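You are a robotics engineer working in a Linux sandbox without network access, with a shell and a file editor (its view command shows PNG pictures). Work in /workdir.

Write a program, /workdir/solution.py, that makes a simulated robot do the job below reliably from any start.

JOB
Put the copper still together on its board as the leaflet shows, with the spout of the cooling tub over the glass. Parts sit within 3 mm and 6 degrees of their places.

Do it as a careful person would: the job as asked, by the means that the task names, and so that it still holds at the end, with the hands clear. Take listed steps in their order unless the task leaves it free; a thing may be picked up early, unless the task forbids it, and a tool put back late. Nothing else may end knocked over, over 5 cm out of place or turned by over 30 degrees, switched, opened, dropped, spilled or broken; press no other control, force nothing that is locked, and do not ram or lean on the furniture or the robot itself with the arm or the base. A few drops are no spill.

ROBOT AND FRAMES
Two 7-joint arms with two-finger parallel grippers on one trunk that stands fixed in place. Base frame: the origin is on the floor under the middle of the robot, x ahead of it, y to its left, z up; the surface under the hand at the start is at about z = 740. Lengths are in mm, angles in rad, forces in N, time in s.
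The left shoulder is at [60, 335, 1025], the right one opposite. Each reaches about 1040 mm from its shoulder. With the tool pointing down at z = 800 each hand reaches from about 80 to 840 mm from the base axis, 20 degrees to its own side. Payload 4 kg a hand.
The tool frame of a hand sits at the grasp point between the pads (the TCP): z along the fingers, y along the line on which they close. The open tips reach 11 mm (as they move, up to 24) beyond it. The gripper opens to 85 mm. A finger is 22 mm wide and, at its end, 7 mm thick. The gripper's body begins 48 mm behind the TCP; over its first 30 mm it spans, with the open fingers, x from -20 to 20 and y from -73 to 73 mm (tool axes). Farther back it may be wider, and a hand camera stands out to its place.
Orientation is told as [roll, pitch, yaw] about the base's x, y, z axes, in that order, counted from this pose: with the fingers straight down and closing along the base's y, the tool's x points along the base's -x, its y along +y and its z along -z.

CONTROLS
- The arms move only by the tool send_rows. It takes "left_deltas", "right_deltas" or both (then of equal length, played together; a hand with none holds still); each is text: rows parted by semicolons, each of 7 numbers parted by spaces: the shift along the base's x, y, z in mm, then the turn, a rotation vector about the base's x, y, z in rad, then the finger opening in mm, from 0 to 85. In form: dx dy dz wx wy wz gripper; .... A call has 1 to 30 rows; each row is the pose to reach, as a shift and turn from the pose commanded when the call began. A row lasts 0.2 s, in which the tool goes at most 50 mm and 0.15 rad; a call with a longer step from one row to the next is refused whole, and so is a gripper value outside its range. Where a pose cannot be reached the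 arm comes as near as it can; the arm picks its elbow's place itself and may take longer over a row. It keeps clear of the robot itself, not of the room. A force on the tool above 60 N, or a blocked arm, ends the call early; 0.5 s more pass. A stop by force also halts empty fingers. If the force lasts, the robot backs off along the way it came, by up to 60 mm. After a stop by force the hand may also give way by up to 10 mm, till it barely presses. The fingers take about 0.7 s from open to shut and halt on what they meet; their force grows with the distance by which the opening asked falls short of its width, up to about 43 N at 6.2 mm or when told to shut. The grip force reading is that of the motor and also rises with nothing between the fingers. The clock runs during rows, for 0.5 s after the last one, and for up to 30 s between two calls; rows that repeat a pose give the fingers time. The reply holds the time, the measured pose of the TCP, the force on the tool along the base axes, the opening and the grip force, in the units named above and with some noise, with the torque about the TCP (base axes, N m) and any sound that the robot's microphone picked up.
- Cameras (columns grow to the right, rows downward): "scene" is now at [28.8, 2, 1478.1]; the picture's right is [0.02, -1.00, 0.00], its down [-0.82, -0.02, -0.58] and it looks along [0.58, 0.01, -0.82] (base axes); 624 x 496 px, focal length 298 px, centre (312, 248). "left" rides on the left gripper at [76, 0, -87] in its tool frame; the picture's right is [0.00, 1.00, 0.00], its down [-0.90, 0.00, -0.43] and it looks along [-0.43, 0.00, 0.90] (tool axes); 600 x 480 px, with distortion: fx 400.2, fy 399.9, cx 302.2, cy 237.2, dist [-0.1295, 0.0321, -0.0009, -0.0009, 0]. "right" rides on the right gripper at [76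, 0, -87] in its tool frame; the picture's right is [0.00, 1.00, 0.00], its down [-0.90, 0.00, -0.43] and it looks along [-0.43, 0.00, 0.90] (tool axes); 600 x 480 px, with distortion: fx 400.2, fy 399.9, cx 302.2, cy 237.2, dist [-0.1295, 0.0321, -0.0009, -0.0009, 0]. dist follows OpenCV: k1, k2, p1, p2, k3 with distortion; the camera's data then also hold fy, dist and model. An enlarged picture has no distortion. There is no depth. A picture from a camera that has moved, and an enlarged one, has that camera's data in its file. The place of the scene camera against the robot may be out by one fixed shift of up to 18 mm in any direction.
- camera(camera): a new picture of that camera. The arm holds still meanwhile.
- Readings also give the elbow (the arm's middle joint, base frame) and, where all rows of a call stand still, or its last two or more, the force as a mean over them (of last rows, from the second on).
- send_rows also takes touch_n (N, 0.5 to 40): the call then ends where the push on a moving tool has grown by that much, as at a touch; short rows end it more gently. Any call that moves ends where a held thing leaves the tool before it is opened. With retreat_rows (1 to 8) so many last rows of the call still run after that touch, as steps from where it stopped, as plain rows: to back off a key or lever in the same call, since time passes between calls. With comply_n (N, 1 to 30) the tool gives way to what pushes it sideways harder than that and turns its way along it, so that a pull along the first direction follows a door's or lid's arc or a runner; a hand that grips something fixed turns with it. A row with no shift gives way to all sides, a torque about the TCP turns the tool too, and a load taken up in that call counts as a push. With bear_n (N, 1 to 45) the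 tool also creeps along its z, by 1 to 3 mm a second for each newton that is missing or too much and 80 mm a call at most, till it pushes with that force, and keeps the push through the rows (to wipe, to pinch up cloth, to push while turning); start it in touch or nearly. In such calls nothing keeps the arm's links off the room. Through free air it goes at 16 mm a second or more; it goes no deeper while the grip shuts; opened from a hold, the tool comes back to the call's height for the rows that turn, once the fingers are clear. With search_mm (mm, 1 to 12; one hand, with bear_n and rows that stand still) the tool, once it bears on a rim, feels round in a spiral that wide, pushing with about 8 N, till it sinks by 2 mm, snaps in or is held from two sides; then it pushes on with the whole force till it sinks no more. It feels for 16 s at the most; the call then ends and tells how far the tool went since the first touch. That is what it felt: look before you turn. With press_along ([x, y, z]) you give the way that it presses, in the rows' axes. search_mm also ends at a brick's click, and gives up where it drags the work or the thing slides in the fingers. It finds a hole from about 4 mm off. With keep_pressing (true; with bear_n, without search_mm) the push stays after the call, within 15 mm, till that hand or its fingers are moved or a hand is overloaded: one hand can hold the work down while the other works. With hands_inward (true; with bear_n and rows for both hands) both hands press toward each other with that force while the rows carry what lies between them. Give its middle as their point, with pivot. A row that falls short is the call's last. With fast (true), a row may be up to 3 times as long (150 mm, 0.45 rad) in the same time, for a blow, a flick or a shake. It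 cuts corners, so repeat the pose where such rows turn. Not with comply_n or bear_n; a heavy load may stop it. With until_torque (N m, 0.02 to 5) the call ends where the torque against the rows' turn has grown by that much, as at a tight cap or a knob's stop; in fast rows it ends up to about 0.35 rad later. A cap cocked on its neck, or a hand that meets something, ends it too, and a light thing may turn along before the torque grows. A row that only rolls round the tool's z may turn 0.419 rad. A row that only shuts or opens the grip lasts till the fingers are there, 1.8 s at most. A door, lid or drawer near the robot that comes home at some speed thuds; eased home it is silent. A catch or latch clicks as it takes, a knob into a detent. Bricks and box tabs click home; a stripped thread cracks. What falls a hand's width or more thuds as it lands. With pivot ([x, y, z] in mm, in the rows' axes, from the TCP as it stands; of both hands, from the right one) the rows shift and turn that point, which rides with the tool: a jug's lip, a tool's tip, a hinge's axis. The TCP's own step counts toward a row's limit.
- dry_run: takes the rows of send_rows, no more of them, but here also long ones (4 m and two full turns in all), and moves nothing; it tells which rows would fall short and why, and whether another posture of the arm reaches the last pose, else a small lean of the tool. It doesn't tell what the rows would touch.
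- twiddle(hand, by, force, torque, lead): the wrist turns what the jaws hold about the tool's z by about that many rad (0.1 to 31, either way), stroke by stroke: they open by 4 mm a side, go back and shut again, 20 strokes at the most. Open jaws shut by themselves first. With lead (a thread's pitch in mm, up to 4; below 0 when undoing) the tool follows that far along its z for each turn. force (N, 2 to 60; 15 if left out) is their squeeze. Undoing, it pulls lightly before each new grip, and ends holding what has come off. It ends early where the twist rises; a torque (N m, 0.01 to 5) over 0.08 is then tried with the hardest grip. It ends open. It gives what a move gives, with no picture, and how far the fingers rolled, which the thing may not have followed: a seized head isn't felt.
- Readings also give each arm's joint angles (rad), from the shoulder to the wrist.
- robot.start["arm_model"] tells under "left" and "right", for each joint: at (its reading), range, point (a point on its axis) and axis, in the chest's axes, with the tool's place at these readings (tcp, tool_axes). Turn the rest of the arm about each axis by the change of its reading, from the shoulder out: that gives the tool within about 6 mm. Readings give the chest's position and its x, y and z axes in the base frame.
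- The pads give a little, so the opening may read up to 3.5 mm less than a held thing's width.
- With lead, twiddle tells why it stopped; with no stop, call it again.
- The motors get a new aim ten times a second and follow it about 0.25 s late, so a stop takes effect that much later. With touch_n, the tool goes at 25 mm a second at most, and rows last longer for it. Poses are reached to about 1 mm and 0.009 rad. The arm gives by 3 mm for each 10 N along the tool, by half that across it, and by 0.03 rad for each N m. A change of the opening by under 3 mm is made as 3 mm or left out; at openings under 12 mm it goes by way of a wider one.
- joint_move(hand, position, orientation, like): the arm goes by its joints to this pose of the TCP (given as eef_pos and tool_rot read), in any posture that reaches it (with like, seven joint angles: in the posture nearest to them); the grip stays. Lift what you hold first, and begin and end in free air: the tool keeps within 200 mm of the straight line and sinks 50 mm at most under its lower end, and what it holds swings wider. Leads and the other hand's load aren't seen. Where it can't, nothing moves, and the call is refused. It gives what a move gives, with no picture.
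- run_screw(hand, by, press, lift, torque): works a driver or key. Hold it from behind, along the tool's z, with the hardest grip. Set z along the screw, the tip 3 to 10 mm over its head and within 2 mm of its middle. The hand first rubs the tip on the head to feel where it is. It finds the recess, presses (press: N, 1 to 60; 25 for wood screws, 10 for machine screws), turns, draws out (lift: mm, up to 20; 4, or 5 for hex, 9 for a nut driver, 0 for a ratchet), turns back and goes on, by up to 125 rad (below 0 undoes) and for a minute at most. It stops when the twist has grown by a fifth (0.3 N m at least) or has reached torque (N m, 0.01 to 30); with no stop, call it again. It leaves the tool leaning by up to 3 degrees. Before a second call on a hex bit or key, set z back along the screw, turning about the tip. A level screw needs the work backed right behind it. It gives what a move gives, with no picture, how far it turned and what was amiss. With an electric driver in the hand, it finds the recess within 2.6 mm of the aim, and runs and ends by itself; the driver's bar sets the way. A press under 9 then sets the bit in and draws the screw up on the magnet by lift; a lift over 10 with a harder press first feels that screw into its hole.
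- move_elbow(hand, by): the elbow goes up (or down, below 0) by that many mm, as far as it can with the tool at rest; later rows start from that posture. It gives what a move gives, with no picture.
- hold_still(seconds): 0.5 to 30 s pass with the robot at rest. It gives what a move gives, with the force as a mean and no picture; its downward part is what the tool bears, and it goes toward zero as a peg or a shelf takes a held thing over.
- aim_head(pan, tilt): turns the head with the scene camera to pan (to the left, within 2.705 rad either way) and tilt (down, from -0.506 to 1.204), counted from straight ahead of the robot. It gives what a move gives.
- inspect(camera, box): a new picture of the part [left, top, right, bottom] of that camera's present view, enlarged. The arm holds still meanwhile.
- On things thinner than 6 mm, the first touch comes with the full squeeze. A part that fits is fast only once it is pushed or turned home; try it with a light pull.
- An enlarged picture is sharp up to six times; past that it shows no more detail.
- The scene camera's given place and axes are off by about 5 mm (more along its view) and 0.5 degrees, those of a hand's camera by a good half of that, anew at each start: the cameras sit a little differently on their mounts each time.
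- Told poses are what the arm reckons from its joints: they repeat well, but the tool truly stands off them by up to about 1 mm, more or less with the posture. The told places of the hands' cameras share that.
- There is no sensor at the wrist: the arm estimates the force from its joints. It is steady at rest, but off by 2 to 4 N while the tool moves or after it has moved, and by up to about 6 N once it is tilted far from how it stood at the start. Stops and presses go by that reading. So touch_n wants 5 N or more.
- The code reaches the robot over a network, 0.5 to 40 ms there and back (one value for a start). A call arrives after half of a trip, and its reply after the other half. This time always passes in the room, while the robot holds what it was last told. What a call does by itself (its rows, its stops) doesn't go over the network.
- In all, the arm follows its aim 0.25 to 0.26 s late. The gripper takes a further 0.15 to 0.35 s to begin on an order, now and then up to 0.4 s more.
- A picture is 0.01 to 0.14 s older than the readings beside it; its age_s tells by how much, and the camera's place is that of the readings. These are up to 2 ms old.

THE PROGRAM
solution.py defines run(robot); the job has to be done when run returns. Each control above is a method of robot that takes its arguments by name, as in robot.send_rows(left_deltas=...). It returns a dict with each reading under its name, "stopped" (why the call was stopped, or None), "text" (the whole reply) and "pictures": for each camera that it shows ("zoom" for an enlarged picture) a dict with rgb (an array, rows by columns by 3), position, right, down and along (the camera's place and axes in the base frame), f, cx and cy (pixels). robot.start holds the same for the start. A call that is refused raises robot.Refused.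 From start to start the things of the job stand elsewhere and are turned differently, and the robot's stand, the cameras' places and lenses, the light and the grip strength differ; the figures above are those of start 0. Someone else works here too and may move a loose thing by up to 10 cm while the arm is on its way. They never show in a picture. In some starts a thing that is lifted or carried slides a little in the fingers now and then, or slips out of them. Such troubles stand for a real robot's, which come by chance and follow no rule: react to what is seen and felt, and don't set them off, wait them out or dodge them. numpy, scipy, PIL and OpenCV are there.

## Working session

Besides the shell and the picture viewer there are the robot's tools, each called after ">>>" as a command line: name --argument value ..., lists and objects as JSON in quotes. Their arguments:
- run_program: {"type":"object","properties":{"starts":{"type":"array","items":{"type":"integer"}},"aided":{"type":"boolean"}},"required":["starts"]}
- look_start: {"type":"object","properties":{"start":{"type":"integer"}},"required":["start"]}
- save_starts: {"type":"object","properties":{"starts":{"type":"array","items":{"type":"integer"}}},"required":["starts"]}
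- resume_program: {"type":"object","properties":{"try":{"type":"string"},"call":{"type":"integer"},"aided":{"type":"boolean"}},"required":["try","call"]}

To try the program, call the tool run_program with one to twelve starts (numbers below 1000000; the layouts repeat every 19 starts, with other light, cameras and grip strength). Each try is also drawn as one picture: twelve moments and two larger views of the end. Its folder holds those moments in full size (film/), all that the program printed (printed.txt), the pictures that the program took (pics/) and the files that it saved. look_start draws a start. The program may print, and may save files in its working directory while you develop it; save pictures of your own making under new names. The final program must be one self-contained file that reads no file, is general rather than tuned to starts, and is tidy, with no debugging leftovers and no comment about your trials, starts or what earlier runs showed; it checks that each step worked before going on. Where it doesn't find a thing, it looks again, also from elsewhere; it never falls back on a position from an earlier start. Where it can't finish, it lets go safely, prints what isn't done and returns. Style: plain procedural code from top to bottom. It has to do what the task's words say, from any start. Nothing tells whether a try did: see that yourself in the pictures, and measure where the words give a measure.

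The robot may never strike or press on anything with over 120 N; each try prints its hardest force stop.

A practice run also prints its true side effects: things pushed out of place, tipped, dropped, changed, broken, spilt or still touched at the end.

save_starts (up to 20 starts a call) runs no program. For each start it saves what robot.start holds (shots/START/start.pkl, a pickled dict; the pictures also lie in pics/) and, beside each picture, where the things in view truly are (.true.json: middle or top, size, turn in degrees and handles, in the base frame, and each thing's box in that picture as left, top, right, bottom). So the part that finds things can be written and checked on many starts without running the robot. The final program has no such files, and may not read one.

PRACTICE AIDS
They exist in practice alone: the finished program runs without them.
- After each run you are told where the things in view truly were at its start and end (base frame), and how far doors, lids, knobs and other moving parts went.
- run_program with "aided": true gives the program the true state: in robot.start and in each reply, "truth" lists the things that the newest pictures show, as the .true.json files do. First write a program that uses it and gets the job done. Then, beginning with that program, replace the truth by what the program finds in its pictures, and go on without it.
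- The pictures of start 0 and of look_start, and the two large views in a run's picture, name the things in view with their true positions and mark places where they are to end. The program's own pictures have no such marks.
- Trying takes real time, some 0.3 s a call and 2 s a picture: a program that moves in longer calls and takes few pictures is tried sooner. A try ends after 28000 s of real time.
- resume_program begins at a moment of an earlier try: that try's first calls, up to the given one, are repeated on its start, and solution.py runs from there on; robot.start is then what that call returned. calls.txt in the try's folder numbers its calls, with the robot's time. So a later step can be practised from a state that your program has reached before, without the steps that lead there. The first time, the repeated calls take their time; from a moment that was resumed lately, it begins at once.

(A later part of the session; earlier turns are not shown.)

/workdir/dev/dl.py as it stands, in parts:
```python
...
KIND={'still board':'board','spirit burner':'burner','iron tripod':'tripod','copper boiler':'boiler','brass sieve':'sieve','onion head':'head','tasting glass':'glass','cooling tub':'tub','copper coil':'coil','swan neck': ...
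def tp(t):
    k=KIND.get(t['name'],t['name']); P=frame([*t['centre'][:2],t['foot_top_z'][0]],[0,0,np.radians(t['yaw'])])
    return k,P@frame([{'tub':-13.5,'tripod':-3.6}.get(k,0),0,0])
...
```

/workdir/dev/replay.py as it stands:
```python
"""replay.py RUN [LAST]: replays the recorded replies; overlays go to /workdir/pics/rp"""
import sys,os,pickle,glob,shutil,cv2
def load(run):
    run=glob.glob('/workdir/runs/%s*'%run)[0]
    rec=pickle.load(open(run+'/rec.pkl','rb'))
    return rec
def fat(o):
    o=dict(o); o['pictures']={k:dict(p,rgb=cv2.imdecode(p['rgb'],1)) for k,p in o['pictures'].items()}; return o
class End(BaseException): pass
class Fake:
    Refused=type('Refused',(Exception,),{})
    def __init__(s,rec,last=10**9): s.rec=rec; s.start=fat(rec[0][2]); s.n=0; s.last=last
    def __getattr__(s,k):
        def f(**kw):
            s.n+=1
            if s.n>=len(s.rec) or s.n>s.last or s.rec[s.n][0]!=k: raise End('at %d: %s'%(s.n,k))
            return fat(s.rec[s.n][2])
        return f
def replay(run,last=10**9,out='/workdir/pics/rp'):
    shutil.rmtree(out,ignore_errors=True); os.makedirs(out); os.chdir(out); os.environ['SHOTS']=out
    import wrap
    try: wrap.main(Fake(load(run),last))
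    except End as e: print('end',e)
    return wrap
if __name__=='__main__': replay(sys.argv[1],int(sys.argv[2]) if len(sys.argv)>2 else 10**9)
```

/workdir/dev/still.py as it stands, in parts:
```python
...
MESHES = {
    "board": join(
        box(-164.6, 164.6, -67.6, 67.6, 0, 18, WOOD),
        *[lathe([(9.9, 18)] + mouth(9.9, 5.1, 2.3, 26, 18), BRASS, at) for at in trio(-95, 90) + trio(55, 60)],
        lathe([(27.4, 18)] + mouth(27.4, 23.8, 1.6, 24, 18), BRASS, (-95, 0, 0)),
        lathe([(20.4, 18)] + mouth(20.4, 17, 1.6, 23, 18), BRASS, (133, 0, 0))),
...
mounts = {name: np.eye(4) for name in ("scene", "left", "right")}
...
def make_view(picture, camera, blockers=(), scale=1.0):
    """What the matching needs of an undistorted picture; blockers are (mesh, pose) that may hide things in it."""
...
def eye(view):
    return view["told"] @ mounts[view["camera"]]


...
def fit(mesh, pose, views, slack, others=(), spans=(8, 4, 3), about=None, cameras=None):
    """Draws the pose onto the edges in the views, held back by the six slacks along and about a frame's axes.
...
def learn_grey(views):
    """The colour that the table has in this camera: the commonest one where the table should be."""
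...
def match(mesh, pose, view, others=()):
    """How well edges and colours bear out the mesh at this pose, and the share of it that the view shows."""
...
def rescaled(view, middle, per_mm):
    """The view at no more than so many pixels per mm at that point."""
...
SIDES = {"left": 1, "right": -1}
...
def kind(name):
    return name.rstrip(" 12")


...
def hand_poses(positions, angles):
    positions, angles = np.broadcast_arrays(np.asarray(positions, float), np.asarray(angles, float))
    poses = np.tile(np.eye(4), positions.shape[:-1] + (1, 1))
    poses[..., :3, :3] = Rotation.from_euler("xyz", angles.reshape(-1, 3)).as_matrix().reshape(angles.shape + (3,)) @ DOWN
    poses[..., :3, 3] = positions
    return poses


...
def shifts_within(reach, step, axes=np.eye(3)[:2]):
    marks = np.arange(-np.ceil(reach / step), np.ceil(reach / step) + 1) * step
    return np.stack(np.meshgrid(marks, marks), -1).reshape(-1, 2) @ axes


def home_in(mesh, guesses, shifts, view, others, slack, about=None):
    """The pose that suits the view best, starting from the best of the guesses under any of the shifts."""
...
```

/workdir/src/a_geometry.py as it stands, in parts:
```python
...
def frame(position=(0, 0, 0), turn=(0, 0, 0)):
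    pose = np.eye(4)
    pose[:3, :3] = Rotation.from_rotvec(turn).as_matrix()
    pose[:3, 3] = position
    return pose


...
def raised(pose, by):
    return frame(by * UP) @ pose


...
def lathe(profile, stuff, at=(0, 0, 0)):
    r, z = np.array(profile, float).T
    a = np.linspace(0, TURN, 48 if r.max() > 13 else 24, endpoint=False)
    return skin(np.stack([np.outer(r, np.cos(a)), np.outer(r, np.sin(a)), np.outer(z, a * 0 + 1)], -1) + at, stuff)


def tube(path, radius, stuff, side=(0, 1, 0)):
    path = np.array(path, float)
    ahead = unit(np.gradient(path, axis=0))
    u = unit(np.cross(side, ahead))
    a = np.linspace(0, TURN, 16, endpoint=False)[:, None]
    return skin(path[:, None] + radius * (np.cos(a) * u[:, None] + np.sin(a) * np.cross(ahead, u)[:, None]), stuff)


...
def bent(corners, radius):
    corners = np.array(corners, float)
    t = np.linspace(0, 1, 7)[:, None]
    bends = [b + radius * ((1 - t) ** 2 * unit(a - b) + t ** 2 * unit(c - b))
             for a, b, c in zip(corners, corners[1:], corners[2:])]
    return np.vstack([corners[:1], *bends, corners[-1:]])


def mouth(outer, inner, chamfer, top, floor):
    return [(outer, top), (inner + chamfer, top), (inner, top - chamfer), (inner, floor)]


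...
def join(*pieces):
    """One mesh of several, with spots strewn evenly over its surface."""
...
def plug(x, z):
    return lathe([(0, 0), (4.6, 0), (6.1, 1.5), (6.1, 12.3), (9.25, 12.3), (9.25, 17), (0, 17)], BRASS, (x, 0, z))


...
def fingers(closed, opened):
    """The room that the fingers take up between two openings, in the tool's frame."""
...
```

View /workdir/pics/m.png

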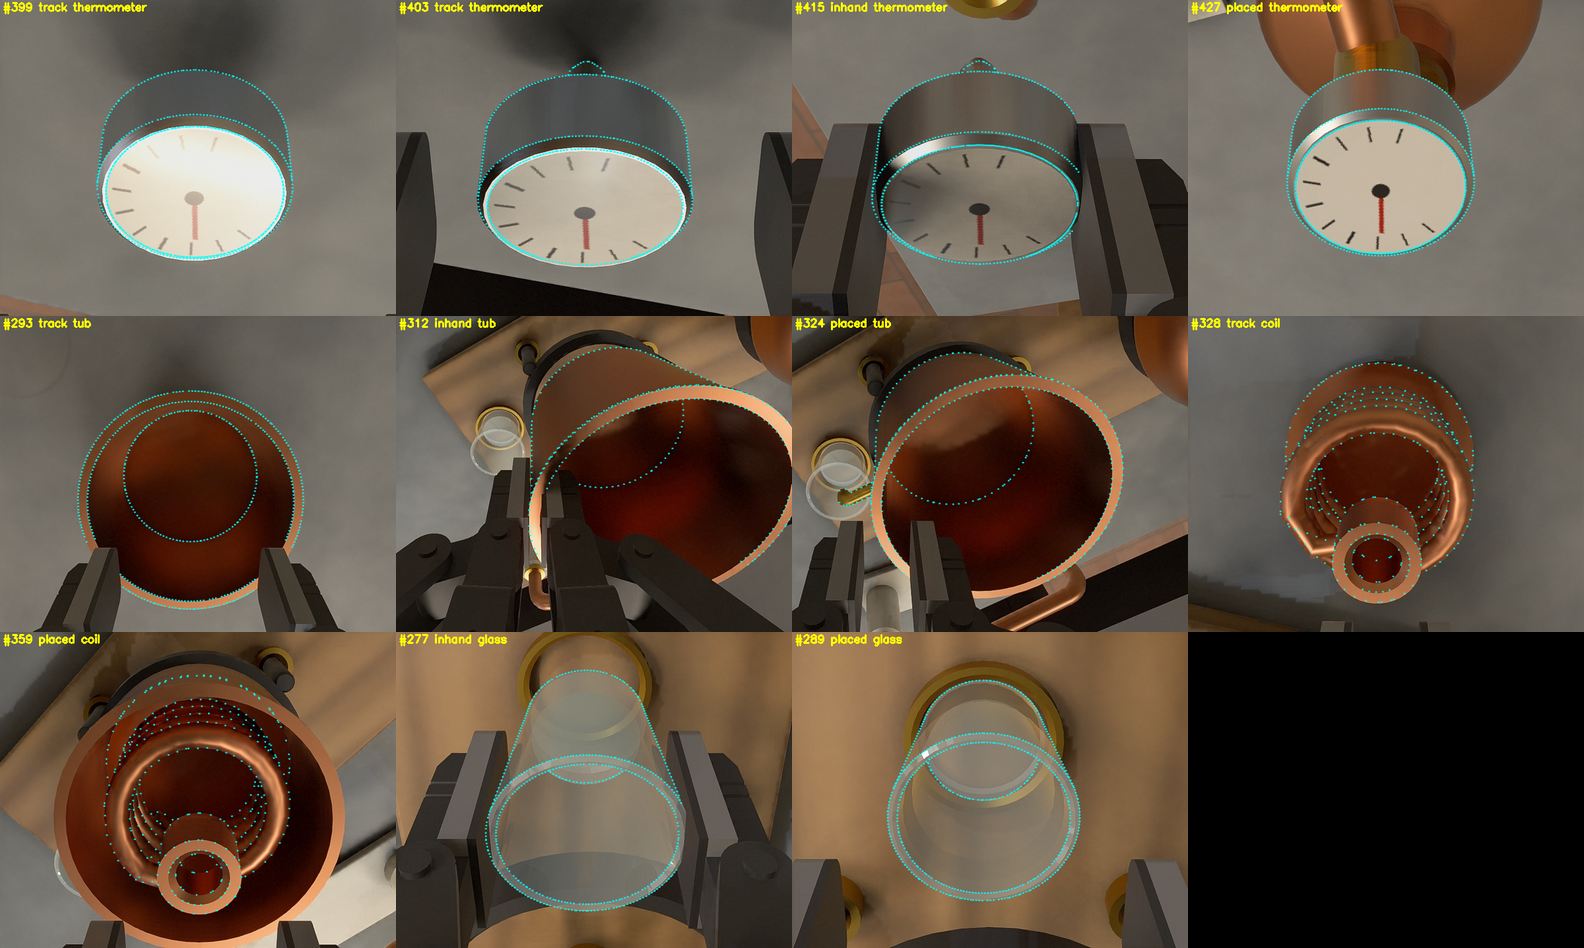

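```bash
cd /workdir/dev; export OMP_NUM_THREADS=1; cat > data.py <<'E'
from dl import *
import replay,re,ast
def views(run):
    """(call, label, hand, picture, tool, width, truth) of all hand pictures"""
    rec=replay.load(run); rd=dict(rec[0][2]); out=[]
    L=open(glob.glob('/workdir/runs/%s*/log.txt'%run)[0]).read().split('\n'); lab={}
    for l in L:
        m=re.match(r'#(\d+) (track|inhand|still|PLACED|seek) ?([a-z ]+?\d?)? (left|right|\d)',l)
        if m: lab.setdefault(int(m.group(1)),(m.group(2),(m.group(3) or '').strip()))
    for n,(k,kw,o) in enumerate(rec):
        rd.update({a:b for a,b in o.items() if a not in('pictures','truth')})
        if k=='inspect' and kw['camera']!='scene':
            h=kw['camera']; out.append((n,lab.get(n,('','')),h,o,hand_poses(rd[h+'_eef_pos'],rd[h+'_tool_rot']),rd[h+'_gripper_width'],o.get('truth')))
    return out
def mk(x):
    n,lab,h,o,T,w,truth=x; w=round(w)
    return S.make_view(replay.fat(o)['pictures']['zoom'],h,[(S.fingers(max(w-1,0),w+2),T)])
def tposes(truth): return [tp(t) for t in truth if KIND.get(t['name'],t['name']) in MESHES]
E
cat > t9.py <<'E'
from data import *
import sys
mode=sys.argv[1]
old=S.make_view
def new(picture,camera,blockers=(),scale=1.0):
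    v=old(picture,camera,blockers,scale)
    rgb=np.asarray(picture['rgb'],np.float32)
    if scale<1: rgb=cv2.resize(rgb,None,fx=scale,fy=scale,interpolation=cv2.INTER_AREA)
    sm=cv2.GaussianBlur(rgb,(0,0),0.9); wide=cv2.GaussianBlur(rgb,(0,0),float(mode))+25
    M=np.float32([[1/3,1/3,1/3],[1.2,-1.2,0],[0.4,0.4,-0.8]])
    gx,gy=(cv2.transform(cv2.Sobel(sm,-1,a,1-a,scale=1/8)/wide,M) for a in (1,0))
    v['tensor']=t=np.dstack([(gx*gx).sum(2),(gx*gy).sum(2),(gy*gy).sum(2)]); v['grain']=float(np.sqrt(np.median(t[...,0]+t[...,2])))
    return v
if mode!='0': S.make_view=new
R={}
for run in ['017_start4%d'%i for i in (5,6,7,8)]+['017_start51']:
    V=views(run)
    for k in mounts: mounts[k]=np.eye(4)
    cal=[x for x in V if x[1]==('track','board')]; cv=[mk(x) for x in cal]; B=[p for k,p in tposes(cal[0][6]) if k=='board'][0]
    S.learn_grey([v for v in cv if v['camera']=='left']); S.learn_grey([v for v in cv if v['camera']=='right'])
    for per,sp in ((0.4,(6,4)),(0.8,(5,3)),(4,(5,3,3))):
        B=fit(MESHES['board'],B,[rescaled(v,B[:3,3],per) for v in cv],(3,3,0,0,0,0.0),[],sp,cameras={h:(3,3,3,.006,.006,.006) for h in SIDES})
    for x in V:
        if x[1][0]=='track' and x[1][1]!='board':
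            v=mk(x); k=kind(x[1][1]); c=[p for n,p in tposes(x[6]) if n==k]
            if not c: continue
            P=min(c,key=lambda p:norm(p[:2,3]-x[4][:2,3])); m=MESHES[k]
            Q=home_in(m,[P],shifts_within(2,1),v,[],(2,2,0,0,0,0.02)); e,col,sh=match(m,Q,rescaled(v,Q[:3,3],2.5))
            Z=fit(m,Q,[rescaled(v,Q[:3,3],4)],(5,5,5,0,0,0.02),[],(4,3,3,3),frame(Q[:3,3]))
            F=home_in(m,[frame(v['told'][:3,0]*(1,1,0)*28)@P],shifts_within(12,1.2),v,[],(2,2,0,0,0,0.02)); fe,fc,_=match(m,F,rescaled(v,F[:3,3],2.5))
            R.setdefault(k,[]).append((Z[2,3]-P[2,3],e,col,fe,fc,norm(Q[:2,3]-P[:2,3])))
for k,a in R.items():
    a=np.array(a); print(mode,'%-12s z %.2f +- %.2f  edges min %.2f mean %.2f  colour min %.2f | false edges max %.2f col %.2f xy %.2f'%(k,np.median(a[:,0]),a[:,0].std(),a[:,1].min(),a[:,1].mean(),a[:,2].min(),a[:,3].max(),a[:,4].max(),a[:,5].mean()))
E
python t9.py 0 > /tmp/a & python t9.py 5 > /tmp/b; wait; cat /tmp/a /tmp/b
```

```text
0 burner       z 0.29 +- 0.37  edges min 0.75 mean 0.79  colour min 0.89 | false edges max 0.12 col 0.65 xy 0.56
0 tripod       z 0.61 +- 0.30  edges min 0.53 mean 0.69  colour min 0.58 | false edges max 0.17 col 0.70 xy 0.78
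0 boiler       z 0.46 +- 0.37  edges min 0.60 mean 0.66  colour min 0.75 | false edges max 0.15 col 0.80 xy 1.11
0 sieve        z 1.10 +- 0.37  edges min 0.67 mean 0.73  colour min 0.86 | false edges max 0.20 col 0.72 xy 1.41
0 head         z 0.84 +- 0.22  edges min 0.68 mean 0.73  colour min 0.96 | false edges max 0.12 col 0.82 xy 0.75
0 glass        z 0.53 +- 0.25  edges min 0.42 mean 0.58  colour min 0.85 | false edges max 0.17 col 0.19 xy 0.99
0 tub          z 0.56 +- 0.41  edges min 0.42 mean 0.65  colour min 0.61 | false edges max 0.14 col 0.86 xy 0.92
0 coil         z 1.41 +- 0.45  edges min 0.52 mean 0.60  colour min 0.90 | false edges max 0.19 col 0.88 xy 0.70
0 neck         z 2.14 +- 0.64  edges min 0.46 mean 0.70  colour min 0.90 | false edges max 0.31 col 0.06 xy 1.16
0 thermometer  z 2.25 +- 1.15  edges min 0.47 mean 0.61  colour min 0.86 | false edges max 0.37 col 1.00 xy 0.65
5 burner       z 0.50 +- 0.36  edges min 0.76 mean 0.79  colour min 0.89 | false edges max 0.12 col 0.65 xy 0.55
5 tripod       z 0.75 +- 0.25  edges min 0.54 mean 0.67  colour min 0.57 | false edges max 0.17 col 0.69 xy 0.78
5 boiler       z 0.67 +- 0.39  edges min 0.58 mean 0.64  colour min 0.74 | false edges max 0.15 col 0.79 xy 1.15
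5 sieve        z 1.17 +- 0.19  edges min 0.67 mean 0.73  colour min 0.86 | false edges max 0.19 col 0.71 xy 1.37
5 head         z 0.92 +- 0.22  edges min 0.67 mean 0.72  colour min 0.96 | false edges max 0.10 col 0.82 xy 0.73
5 glass        z 0.68 +- 0.20  edges min 0.41 mean 0.58  colour min 0.85 | false edges max 0.17 col 0.19 xy 1.00
5 tub          z 0.79 +- 0.35  edges min 0.37 mean 0.63  colour min 0.61 | false edges max 0.14 col 0.87 xy 0.88
5 coil         z 1.37 +- 0.43  edges min 0.51 mean 0.60  colour min 0.90 | false edges max 0.20 col 0.91 xy 0.67
5 neck         z 3.16 +- 0.56  edges min 0.43 mean 0.65  colour min 0.90 | false edges max 0.29 col 0.06 xy 1.19
5 thermometer  z 2.31 +- 1.09  edges min 0.54 mean 0.63  colour min 0.86 | false edges max 0.38 col 0.96 xy 0.62
```

```bash
cd /workdir/dev; export OMP_NUM_THREADS=1; cat > t10.py <<'E'
from data import *
for run,nm in (('016_start38','brass sieve'),('015_start38','brass sieve'),('016_start41','iron tripod'),('017_start49','iron tripod')):
    rec=replay.load(run); prev=None; print(run,'keys with truth:',{k for k,_,o in rec if o.get('truth')})
    seen={}
    for n,(k,kw,o) in enumerate(rec[:200]):
        for t in o.get('truth') or []:
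            if t['name']==nm and t['foot_top_z'][0]==740: seen.setdefault((tuple(t['centre'][:2]),t['yaw']),[]).append(n)
    print({k:(v[0],v[-1]) for k,v in seen.items()})
E
python t10.py; cat > t11.py <<'E'
from data import *
D={'neck':[],'thermometer':[],'coil':[],'sieve':[]}
for run in ['017_start4%d'%i for i in (5,6,7,8)]+['017_start51']:
    V=views(run)
    for k in mounts: mounts[k]=np.eye(4)
    cal=[x for x in V if x[1]==('track','board')]; cv=[mk(x) for x in cal]; B=[p for k,p in tposes(cal[0][6]) if k=='board'][0]
    S.learn_grey([v for v in cv if v['camera']=='left']); S.learn_grey([v for v in cv if v['camera']=='right'])
    for per,sp in ((0.4,(6,4)),(0.8,(5,3)),(4,(5,3,3))):
        B=fit(MESHES['board'],B,[rescaled(v,B[:3,3],per) for v in cv],(3,3,0,0,0,0.0),[],sp,cameras={h:(3,3,3,.006,.006,.006) for h in SIDES})
    for x in V:
        if x[1][0]=='track' and x[1][1] in D:
            v=mk(x); k=x[1][1]; P=[p for n,p in tposes(x[6]) if n==k][0]
            D[k].append((rescaled(v,P[:3,3],4),raised(P,0.5),dict(mounts)))
def test(k,m):
    o=[]
    for v,P,mt in D[k]:
        mounts.update(mt); Q=home_in(m,[P],shifts_within(2,1),v,[],(2,2,0,0,0,0.02)); Z=fit(m,Q,[v],(5,5,5,0,0,0.02),[],(4,3,3,3),frame(Q[:3,3]))
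        o.append((match(m,Q,v)[0],Z[2,3]-P[2,3]))
    o=np.array(o); return '%.3f z %.2f+-%.2f'%(o[:,0].mean(),np.median(o[:,1]),o[:,1].std())
for R,f,zt,zb,zc in ((15,13.6,28,16,27),(15,14,28,16,27),(15.1,14,28,16,27),(15.1,14.1,28.3,16,27),(15.1,14,28.3,16,27.2),(15.1,14.1,28.5,16,27.3),(15.1,14.1,28.3,16.4,27),(15.1,14.1,28.3,15.6,27)):
    print('th',R,f,zt,zb,zc,test('thermometer',join(lathe([(0,0),(1.5,0),(3,2),(3,13),(8,13),(R,zb),(R,zc),(f,zt)],STEEL),lathe([(f,zt),(0,zt)],WHITE))))
for r in (5.66,5.75,5.85):
    print('neck',r,test('neck',join(tube(bent([(-75,0,50.6),(-75,0,82.9),(75,0,58.1),(75,0,17)],17),r,COPPER),plug(-75,33.6),plug(75,0),lathe([(0,77),(7.9,77)]+mouth(7.9,3.5,2,100.4,86)+[(0,86)],BRASS,(-49,0,0)))))
E
python t11.py
```

```text
016_start38 keys with truth: {'aim_head', 'inspect', 'hold_still', 'start', 'send_rows', 'camera', 'dry_run'}
{((666.0, 172.0), -4.0): (0, 199)}
015_start38 keys with truth: {'aim_head', 'inspect', 'hold_still', 'start', 'send_rows', 'camera', 'dry_run'}
{((666.0, 172.0), -4.0): (0, 196), ((660.0, 232.0), -2.0): (197, 197), ((659.0, 242.0), -2.0): (198, 199)}
016_start41 keys with truth: {'aim_head', 'inspect', 'hold_still', 'start', 'send_rows', 'camera', 'dry_run'}
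{((381.0, 310.0), -6.0): (0, 152), ((320.0, -289.0), -175.0): (0, 92), ((336.0, -354.0), -175.0): (93, 115), ((335.0, -354.0), -174.0): (116, 117), ((381.0, 309.0), -6.0): (153, 154)}
017_start49 keys with truth: {'aim_head', 'inspect', 'hold_still', 'start', 'send_rows', 'camera', 'dry_run'}
{((274.0, 238.0), 83.0): (0, 128), ((419.0, -345.0), -88.0): (0, 102), ((418.0, -344.0), -88.0): (103, 104), ((324.0, 217.0), 82.0): (129, 146), ((323.0, 217.0), 81.0): (147, 148)}
th 15 13.6 28 16 27 0.590 z 1.84+-1.16
th 15 14 28 16 27 0.744 z -0.12+-0.65
th 15.1 14 28 16 27 0.720 z -0.44+-0.64
th 15.1 14.1 28.3 16 27 0.658 z -1.64+-0.77
th 15.1 14 28.3 16 27.2 0.687 z -0.77+-0.68
th 15.1 14.1 28.5 16 27.3 0.627 z -1.78+-0.75
th 15.1 14.1 28.3 16.4 27 0.667 z -1.54+-0.81
th 15.1 14.1 28.3 15.6 27 0.635 z -1.83+-0.77
neck 5.66 0.728 z 1.63+-0.64
neck 5.75 0.737 z 1.56+-0.72
neck 5.85 0.733 z 1.31+-0.81
```

```bash
cd /workdir && ls && ls dev src && wc -l src/* && cat src/a_geometry.py
```

```text
dev
mont.py
pics
runs
shots
solution.py
src
start0
dev:
__pycache__
core.py
data.py
dl.py
fitshape.py
hooks.py
hs.py
mk.sh
motion0.py
rect.py
replay.py
route_016_start39.pkl
route_016_start40.pkl
route_016_start42.pkl
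scenemounts.pkl
shapes.py
short.py
still.py
t1.py
t10.py
t11.py
t2.py
t3.py
t4.py
t5.py
t6.py
t7.py
t8.py
t9.py
wrap.py
xlib.py

src:
a_geometry.py
b_vision.py
c_motion.py
d_looking.py
e_steps.py
  208 src/a_geometry.py
  352 src/b_vision.py
  232 src/c_motion.py
  202 src/d_looking.py
  217 src/e_steps.py
 1211 total
"""Puts the copper still together on its board, step by step as the leaflet shows.

Every part is known as a small mesh. The meshes are matched to the colours and edges in the pictures to find
the parts on the table, in the fingers and on the still. Lengths are in mm, angles in rad.
"""
from functools import lru_cache

import cv2
import numpy as np
from numpy.linalg import inv, norm
from scipy.spatial.transform import Rotation, Slerp

TABLE = 740.0
UP = np.array([0.0, 0.0, 1.0])
TURN = 2 * np.pi
COPPER, BRASS, WOOD, IRON, WHITE, STEEL, GLASS, GREEN = range(8)


# ---------------------------------------------------------------- poses and meshes

def frame(position=(0, 0, 0), turn=(0, 0, 0)):
    pose = np.eye(4)
    pose[:3, :3] = Rotation.from_rotvec(turn).as_matrix()
    pose[:3, 3] = position
    return pose


def spin(angle):
    return frame(turn=(0, 0, angle))


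def raised(pose, by):
    return frame(by * UP) @ pose


def place(pose, points):
    return np.asarray(points) @ np.swapaxes(pose[..., :3, :3], -1, -2) + pose[..., :3, 3]


def unit(vectors):
    return vectors / (norm(vectors, axis=-1, keepdims=True) + 1e-12)


def gap(a, b):
    """The distance and the angle between two poses."""
    return norm(a[:3, 3] - b[:3, 3]), Rotation.from_matrix(a[:3, :3].T @ b[:3, :3]).magnitude()


def between(a, b, share):
    change = inv(a) @ b
    return a @ frame(share * change[:3, 3], share * Rotation.from_matrix(change[:3, :3]).as_rotvec())


def skin(rings, stuff):
    """The surface over a stack of closed rings: quads, and edges with the two quads beside each."""
    m, n = rings.shape[:2]
    at = np.arange(m * n).reshape(m, n)
    beside = np.roll(at, -1, 1)
    quads = np.stack([at[:-1], beside[:-1], beside[1:], at[1:]], -1).reshape(-1, 4)
    face = at[:-1]
    edges = np.vstack([np.stack([at, beside], -1).reshape(-1, 2), np.stack([at[:-1], at[1:]], -1).reshape(-1, 2)])
    sides = np.vstack([np.stack([np.vstack([face[:1], face]), np.vstack([face, face[-1:]])], -1).reshape(-1, 2),
                       np.stack([face, np.roll(face, 1, 1)], -1).reshape(-1, 2)])
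    points = rings.reshape(-1, 3)
    corner = points[quads]
    normals = unit(np.cross(corner[:, 2] - corner[:, 0], corner[:, 3] - corner[:, 1]))
    sharp = (np.sum(normals[sides[:, 0]] * normals[sides[:, 1]], 1) < 0.8) | (sides[:, 0] == sides[:, 1])
    return dict(points=points, quads=quads, normals=normals, edges=edges, sides=sides, sharp=sharp,
                stuff=np.full(len(quads), stuff))


def lathe(profile, stuff, at=(0, 0, 0)):
    r, z = np.array(profile, float).T
    a = np.linspace(0, TURN, 48 if r.max() > 13 else 24, endpoint=False)
    return skin(np.stack([np.outer(r, np.cos(a)), np.outer(r, np.sin(a)), np.outer(z, a * 0 + 1)], -1) + at, stuff)


def tube(path, radius, stuff, side=(0, 1, 0)):
    path = np.array(path, float)
    ahead = unit(np.gradient(path, axis=0))
    u = unit(np.cross(side, ahead))
    a = np.linspace(0, TURN, 16, endpoint=False)[:, None]
    return skin(path[:, None] + radius * (np.cos(a) * u[:, None] + np.sin(a) * np.cross(ahead, u)[:, None]), stuff)


def block(layers, stuff):
    """A body of rectangular sections, each given as (x0, x1, y0, y1, z), from the bottom up."""
    rings = np.array([[(x0, y0, z), (x1, y0, z), (x1, y1, z), (x0, y1, z)] for x0, x1, y0, y1, z in layers], float)
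    lids = np.repeat(rings.mean(1, keepdims=True), 4, 1)
    return skin(np.concatenate([lids[:1], rings, lids[-1:]]), stuff)


def box(x0, x1, y0, y1, z0, z1, stuff):
    return block([(x0, x1, y0, y1, z0), (x0, x1, y0, y1, z1)], stuff)


def bent(corners, radius):
    corners = np.array(corners, float)
    t = np.linspace(0, 1, 7)[:, None]
    bends = [b + radius * ((1 - t) ** 2 * unit(a - b) + t ** 2 * unit(c - b))
             for a, b, c in zip(corners, corners[1:], corners[2:])]
    return np.vstack([corners[:1], *bends, corners[-1:]])


def mouth(outer, inner, chamfer, top, floor):
    return [(outer, top), (inner + chamfer, top), (inner, top - chamfer), (inner, floor)]


def moved(mesh, pose):
    return dict(mesh, points=place(pose, mesh["points"]), normals=mesh["normals"] @ pose[:3, :3].T)


def join(*pieces):
    """One mesh of several, with spots strewn evenly over its surface."""
    mesh = {key: np.concatenate([piece[key] for piece in pieces]) for key in ("points", "normals", "sharp", "stuff")}
    for key, counted in (("quads", "points"), ("edges", "points"), ("sides", "quads")):
        starts = np.cumsum([0] + [len(piece[counted]) for piece in pieces])
        mesh[key] = np.concatenate([piece[key] + start for piece, start in zip(pieces, starts)])
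    a, b, c, d = np.moveaxis(mesh["points"][mesh["quads"]], 1, 0)
    area = np.cumsum(norm(np.cross(c - a, d - b), axis=1) / 2)
    chance = np.random.default_rng(0)
    k = chance.permutation(np.searchsorted(area, np.arange(0.5, area[-1], min(5.0, area[-1] / 1500))))
    u, v = chance.random((2, len(k), 1))
    mesh["spots"] = (1 - u) * ((1 - v) * a[k] + v * d[k]) + u * ((1 - v) * b[k] + v * c[k])
    mesh["spot_quads"] = k
    low, high = mesh["points"].min(0), mesh["points"].max(0)
    mesh["middle"] = (low + high) / 2
    mesh["radius"] = norm(mesh["points"] - mesh["middle"], axis=1).max()
    return mesh


def plug(x, z):
    return lathe([(0, 0), (4.6, 0), (6.1, 1.5), (6.1, 12.3), (9.25, 12.3), (9.25, 17), (0, 17)], BRASS, (x, 0, z))


def trio(x, first):
    return [(x + 52 * np.cos(a), 52 * np.sin(a), 0) for a in np.radians(first + np.array([0, 120, 240]))]


WINDING = np.linspace(0, 4 * TURN, 81)
MESHES = {
    "board": join(
        box(-164.6, 164.6, -67.6, 67.6, 0, 18, WOOD),
        *[lathe([(9.9, 18)] + mouth(9.9, 5.1, 2.3, 26, 18), BRASS, at) for at in trio(-95, 90) + trio(55, 60)],
        lathe([(27.4, 18)] + mouth(27.4, 23.8, 1.6, 24, 18), BRASS, (-95, 0, 0)),
        lathe([(20.4, 18)] + mouth(20.4, 17, 1.6, 23, 18), BRASS, (133, 0, 0))),
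    "burner": join(
        lathe([(0, 0), (21.5, 0), (23, 1.5), (23, 18.9), (19.5, 22.4), (7, 25.1), (7, 30), (0, 30)], BRASS),
        lathe([(3.5, 30), (3.5, 35), (2.5, 36), (0, 36)], WHITE)),
    "tripod": join(
        lathe([(42.1, 41.6), (49.1, 41.6)] + mouth(49.1, 42.1, 1.8, 53.5, 41.6), IRON),
        *[lathe([(0, 0), (3.2, 0), (4.4, 1.2), (4.4, 50.2), (3.4, 51.2), (0, 51.2)], IRON, at) for at in trio(0, 0)]),
    "boiler": join(
        lathe([(0, 0), (39.8, 0), (41.3, 1.5), (41.3, 7), (47.5, 7), (55.4, 20), (55.8, 38.5), (52.9, 44.4),
               (29, 66.7)] + mouth(29, 25.4, 1.6, 86, 69.5) + [(20.8, 69.5), (20.8, 65), (0, 10)], COPPER)),
    "sieve": join(
        lathe([(0, 0), (23.6, 0), (24.6, 1), (24.6, 3.6), (3, 3.6), (3, 23.7), (6.5, 23.7), (6.5, 36.6), (5.5, 37.6),
               (0, 37.6)], BRASS)),
    "head": join(
        lathe([(0, 0), (23.2, 0), (24.7, 1.5), (24.7, 10), (29.2, 10), (37.1, 21.7), (37.3, 33), (34.8, 38.7),
               (12, 57.3)] + mouth(12, 6.7, 2.1, 74, 58) + [(0, 58)], COPPER)),
    "glass": join(lathe([(0, 0), (16, 0), (20, 43.6), (18, 43.6), (14.5, 7), (0, 7)], GLASS)),
    "tub": join(
        lathe([(0, 0), (39.9, 0), (41.4, 1.5), (41.4, 7), (44.5, 7), (48, 80), (49.1, 81), (49.1, 81.6), (45, 81.6),
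               (41.2, 12.2), (0, 12.2)], COPPER),
        tube(bent([(44, 0, 19.4), (73, 0, 16.7), (73, 0, 6.3)], 6), 3.2, BRASS)),
    "coil": join(
        lathe([(0, 0), (38.8, 0), (40.3, 1.5), (40.3, 3.8), (0, 3.8)], COPPER),
        tube(np.c_[29.1 * np.cos(WINDING), 29.1 * np.sin(WINDING), np.linspace(8.1, 60.3, 81)], 4.4, COPPER, UP),
        tube([(29.1, 0, 60.3), (8.8, 8.1, 65.3), (0, 0, 78)], 4.4, COPPER, UP),
        lathe([(5, 76), (12, 84)] + mouth(12, 6.75, 2.1, 103.8, 88) + [(0, 88)], COPPER)),
    "neck": join(
        tube(bent([(-75, 0, 50.6), (-75, 0, 82.9), (75, 0, 58.1), (75, 0, 17)], 17), 5.66, COPPER),
        plug(-75, 33.6), plug(75, 0),
        lathe([(0, 77), (7.9, 77)] + mouth(7.9, 3.5, 2, 100.4, 86) + [(0, 86)], BRASS, (-49, 0, 0))),
    "thermometer": join(
        lathe([(0, 0), (1.5, 0), (3, 2), (3, 13), (8, 13), (15, 16), (15, 27), (13.6, 28)], STEEL),
        lathe([(13.6, 28), (0, 28)], WHITE)),
    "thermometer rest": join(
        box(-25, 25, -25, 25, 0, 4.8, WHITE), lathe([(15, 4.8)] + mouth(15, 3.7, 1, 18.2, 4.8), WHITE)),
    "pipe rest": join(
        box(-95, 95, -24, 24, 0, 6, WHITE),
        *[lathe([(14, 6)] + mouth(14, 6.6, 1.5, top, top - 12), WHITE, (x, 0, 0)) for x, top in ((-75, 54), (75, 20))]),
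    "leaflet": join(block([(-210, 210, -96, -94, 0), (-210, 210, 55, 57, 265)], WHITE),
                    box(-210, 210, -93, 96, 0, 1.5, WHITE)),
    "bottle": join(
        lathe([(0, 0), (40, 0), (40, 160), (33, 190), (19, 225), (14, 255), (14, 300), (0, 300)], GREEN)),
}


def tip(width):
    """How far the fingertips reach beyond the TCP at this opening."""
    return np.sqrt(57.15 ** 2 - (width / 2 - 5.5) ** 2) - 32.6


@lru_cache(None)
def fingers(closed, opened):
    """The room that the fingers take up between two openings, in the tool's frame."""
    a, b, end, far = closed / 2, opened / 2, tip(closed), tip(opened)
    layers = [(20, 8, 68, far - 105), (20, 8, max(b + 31, 64), far - 85), (20, a, b + 31, end - 47),
              (20, a, b + 20, end - 38), (11.5, a, b + 14, end - 37), (11.5, a, b + 7.5, end)]
    return join(block([(-x, x, near, out, z) for x, near, out, z in layers], IRON),
                block([(-x, x, -out, -near, z) for x, near, out, z in layers], IRON))


HAND = join(lathe([(0, -350), (47, -350), (47, -125), (40, -120), (39, -78), (0, -78)], IRON),
            box(35, 98, -17, 17, -116, -78, IRON), box(-56, -30, -16, 16, -120, -78, IRON),
            box(35, 82, -51, 51, -176, -127, IRON), box(-21, 21, -43, 43, -80, -46, IRON))
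```

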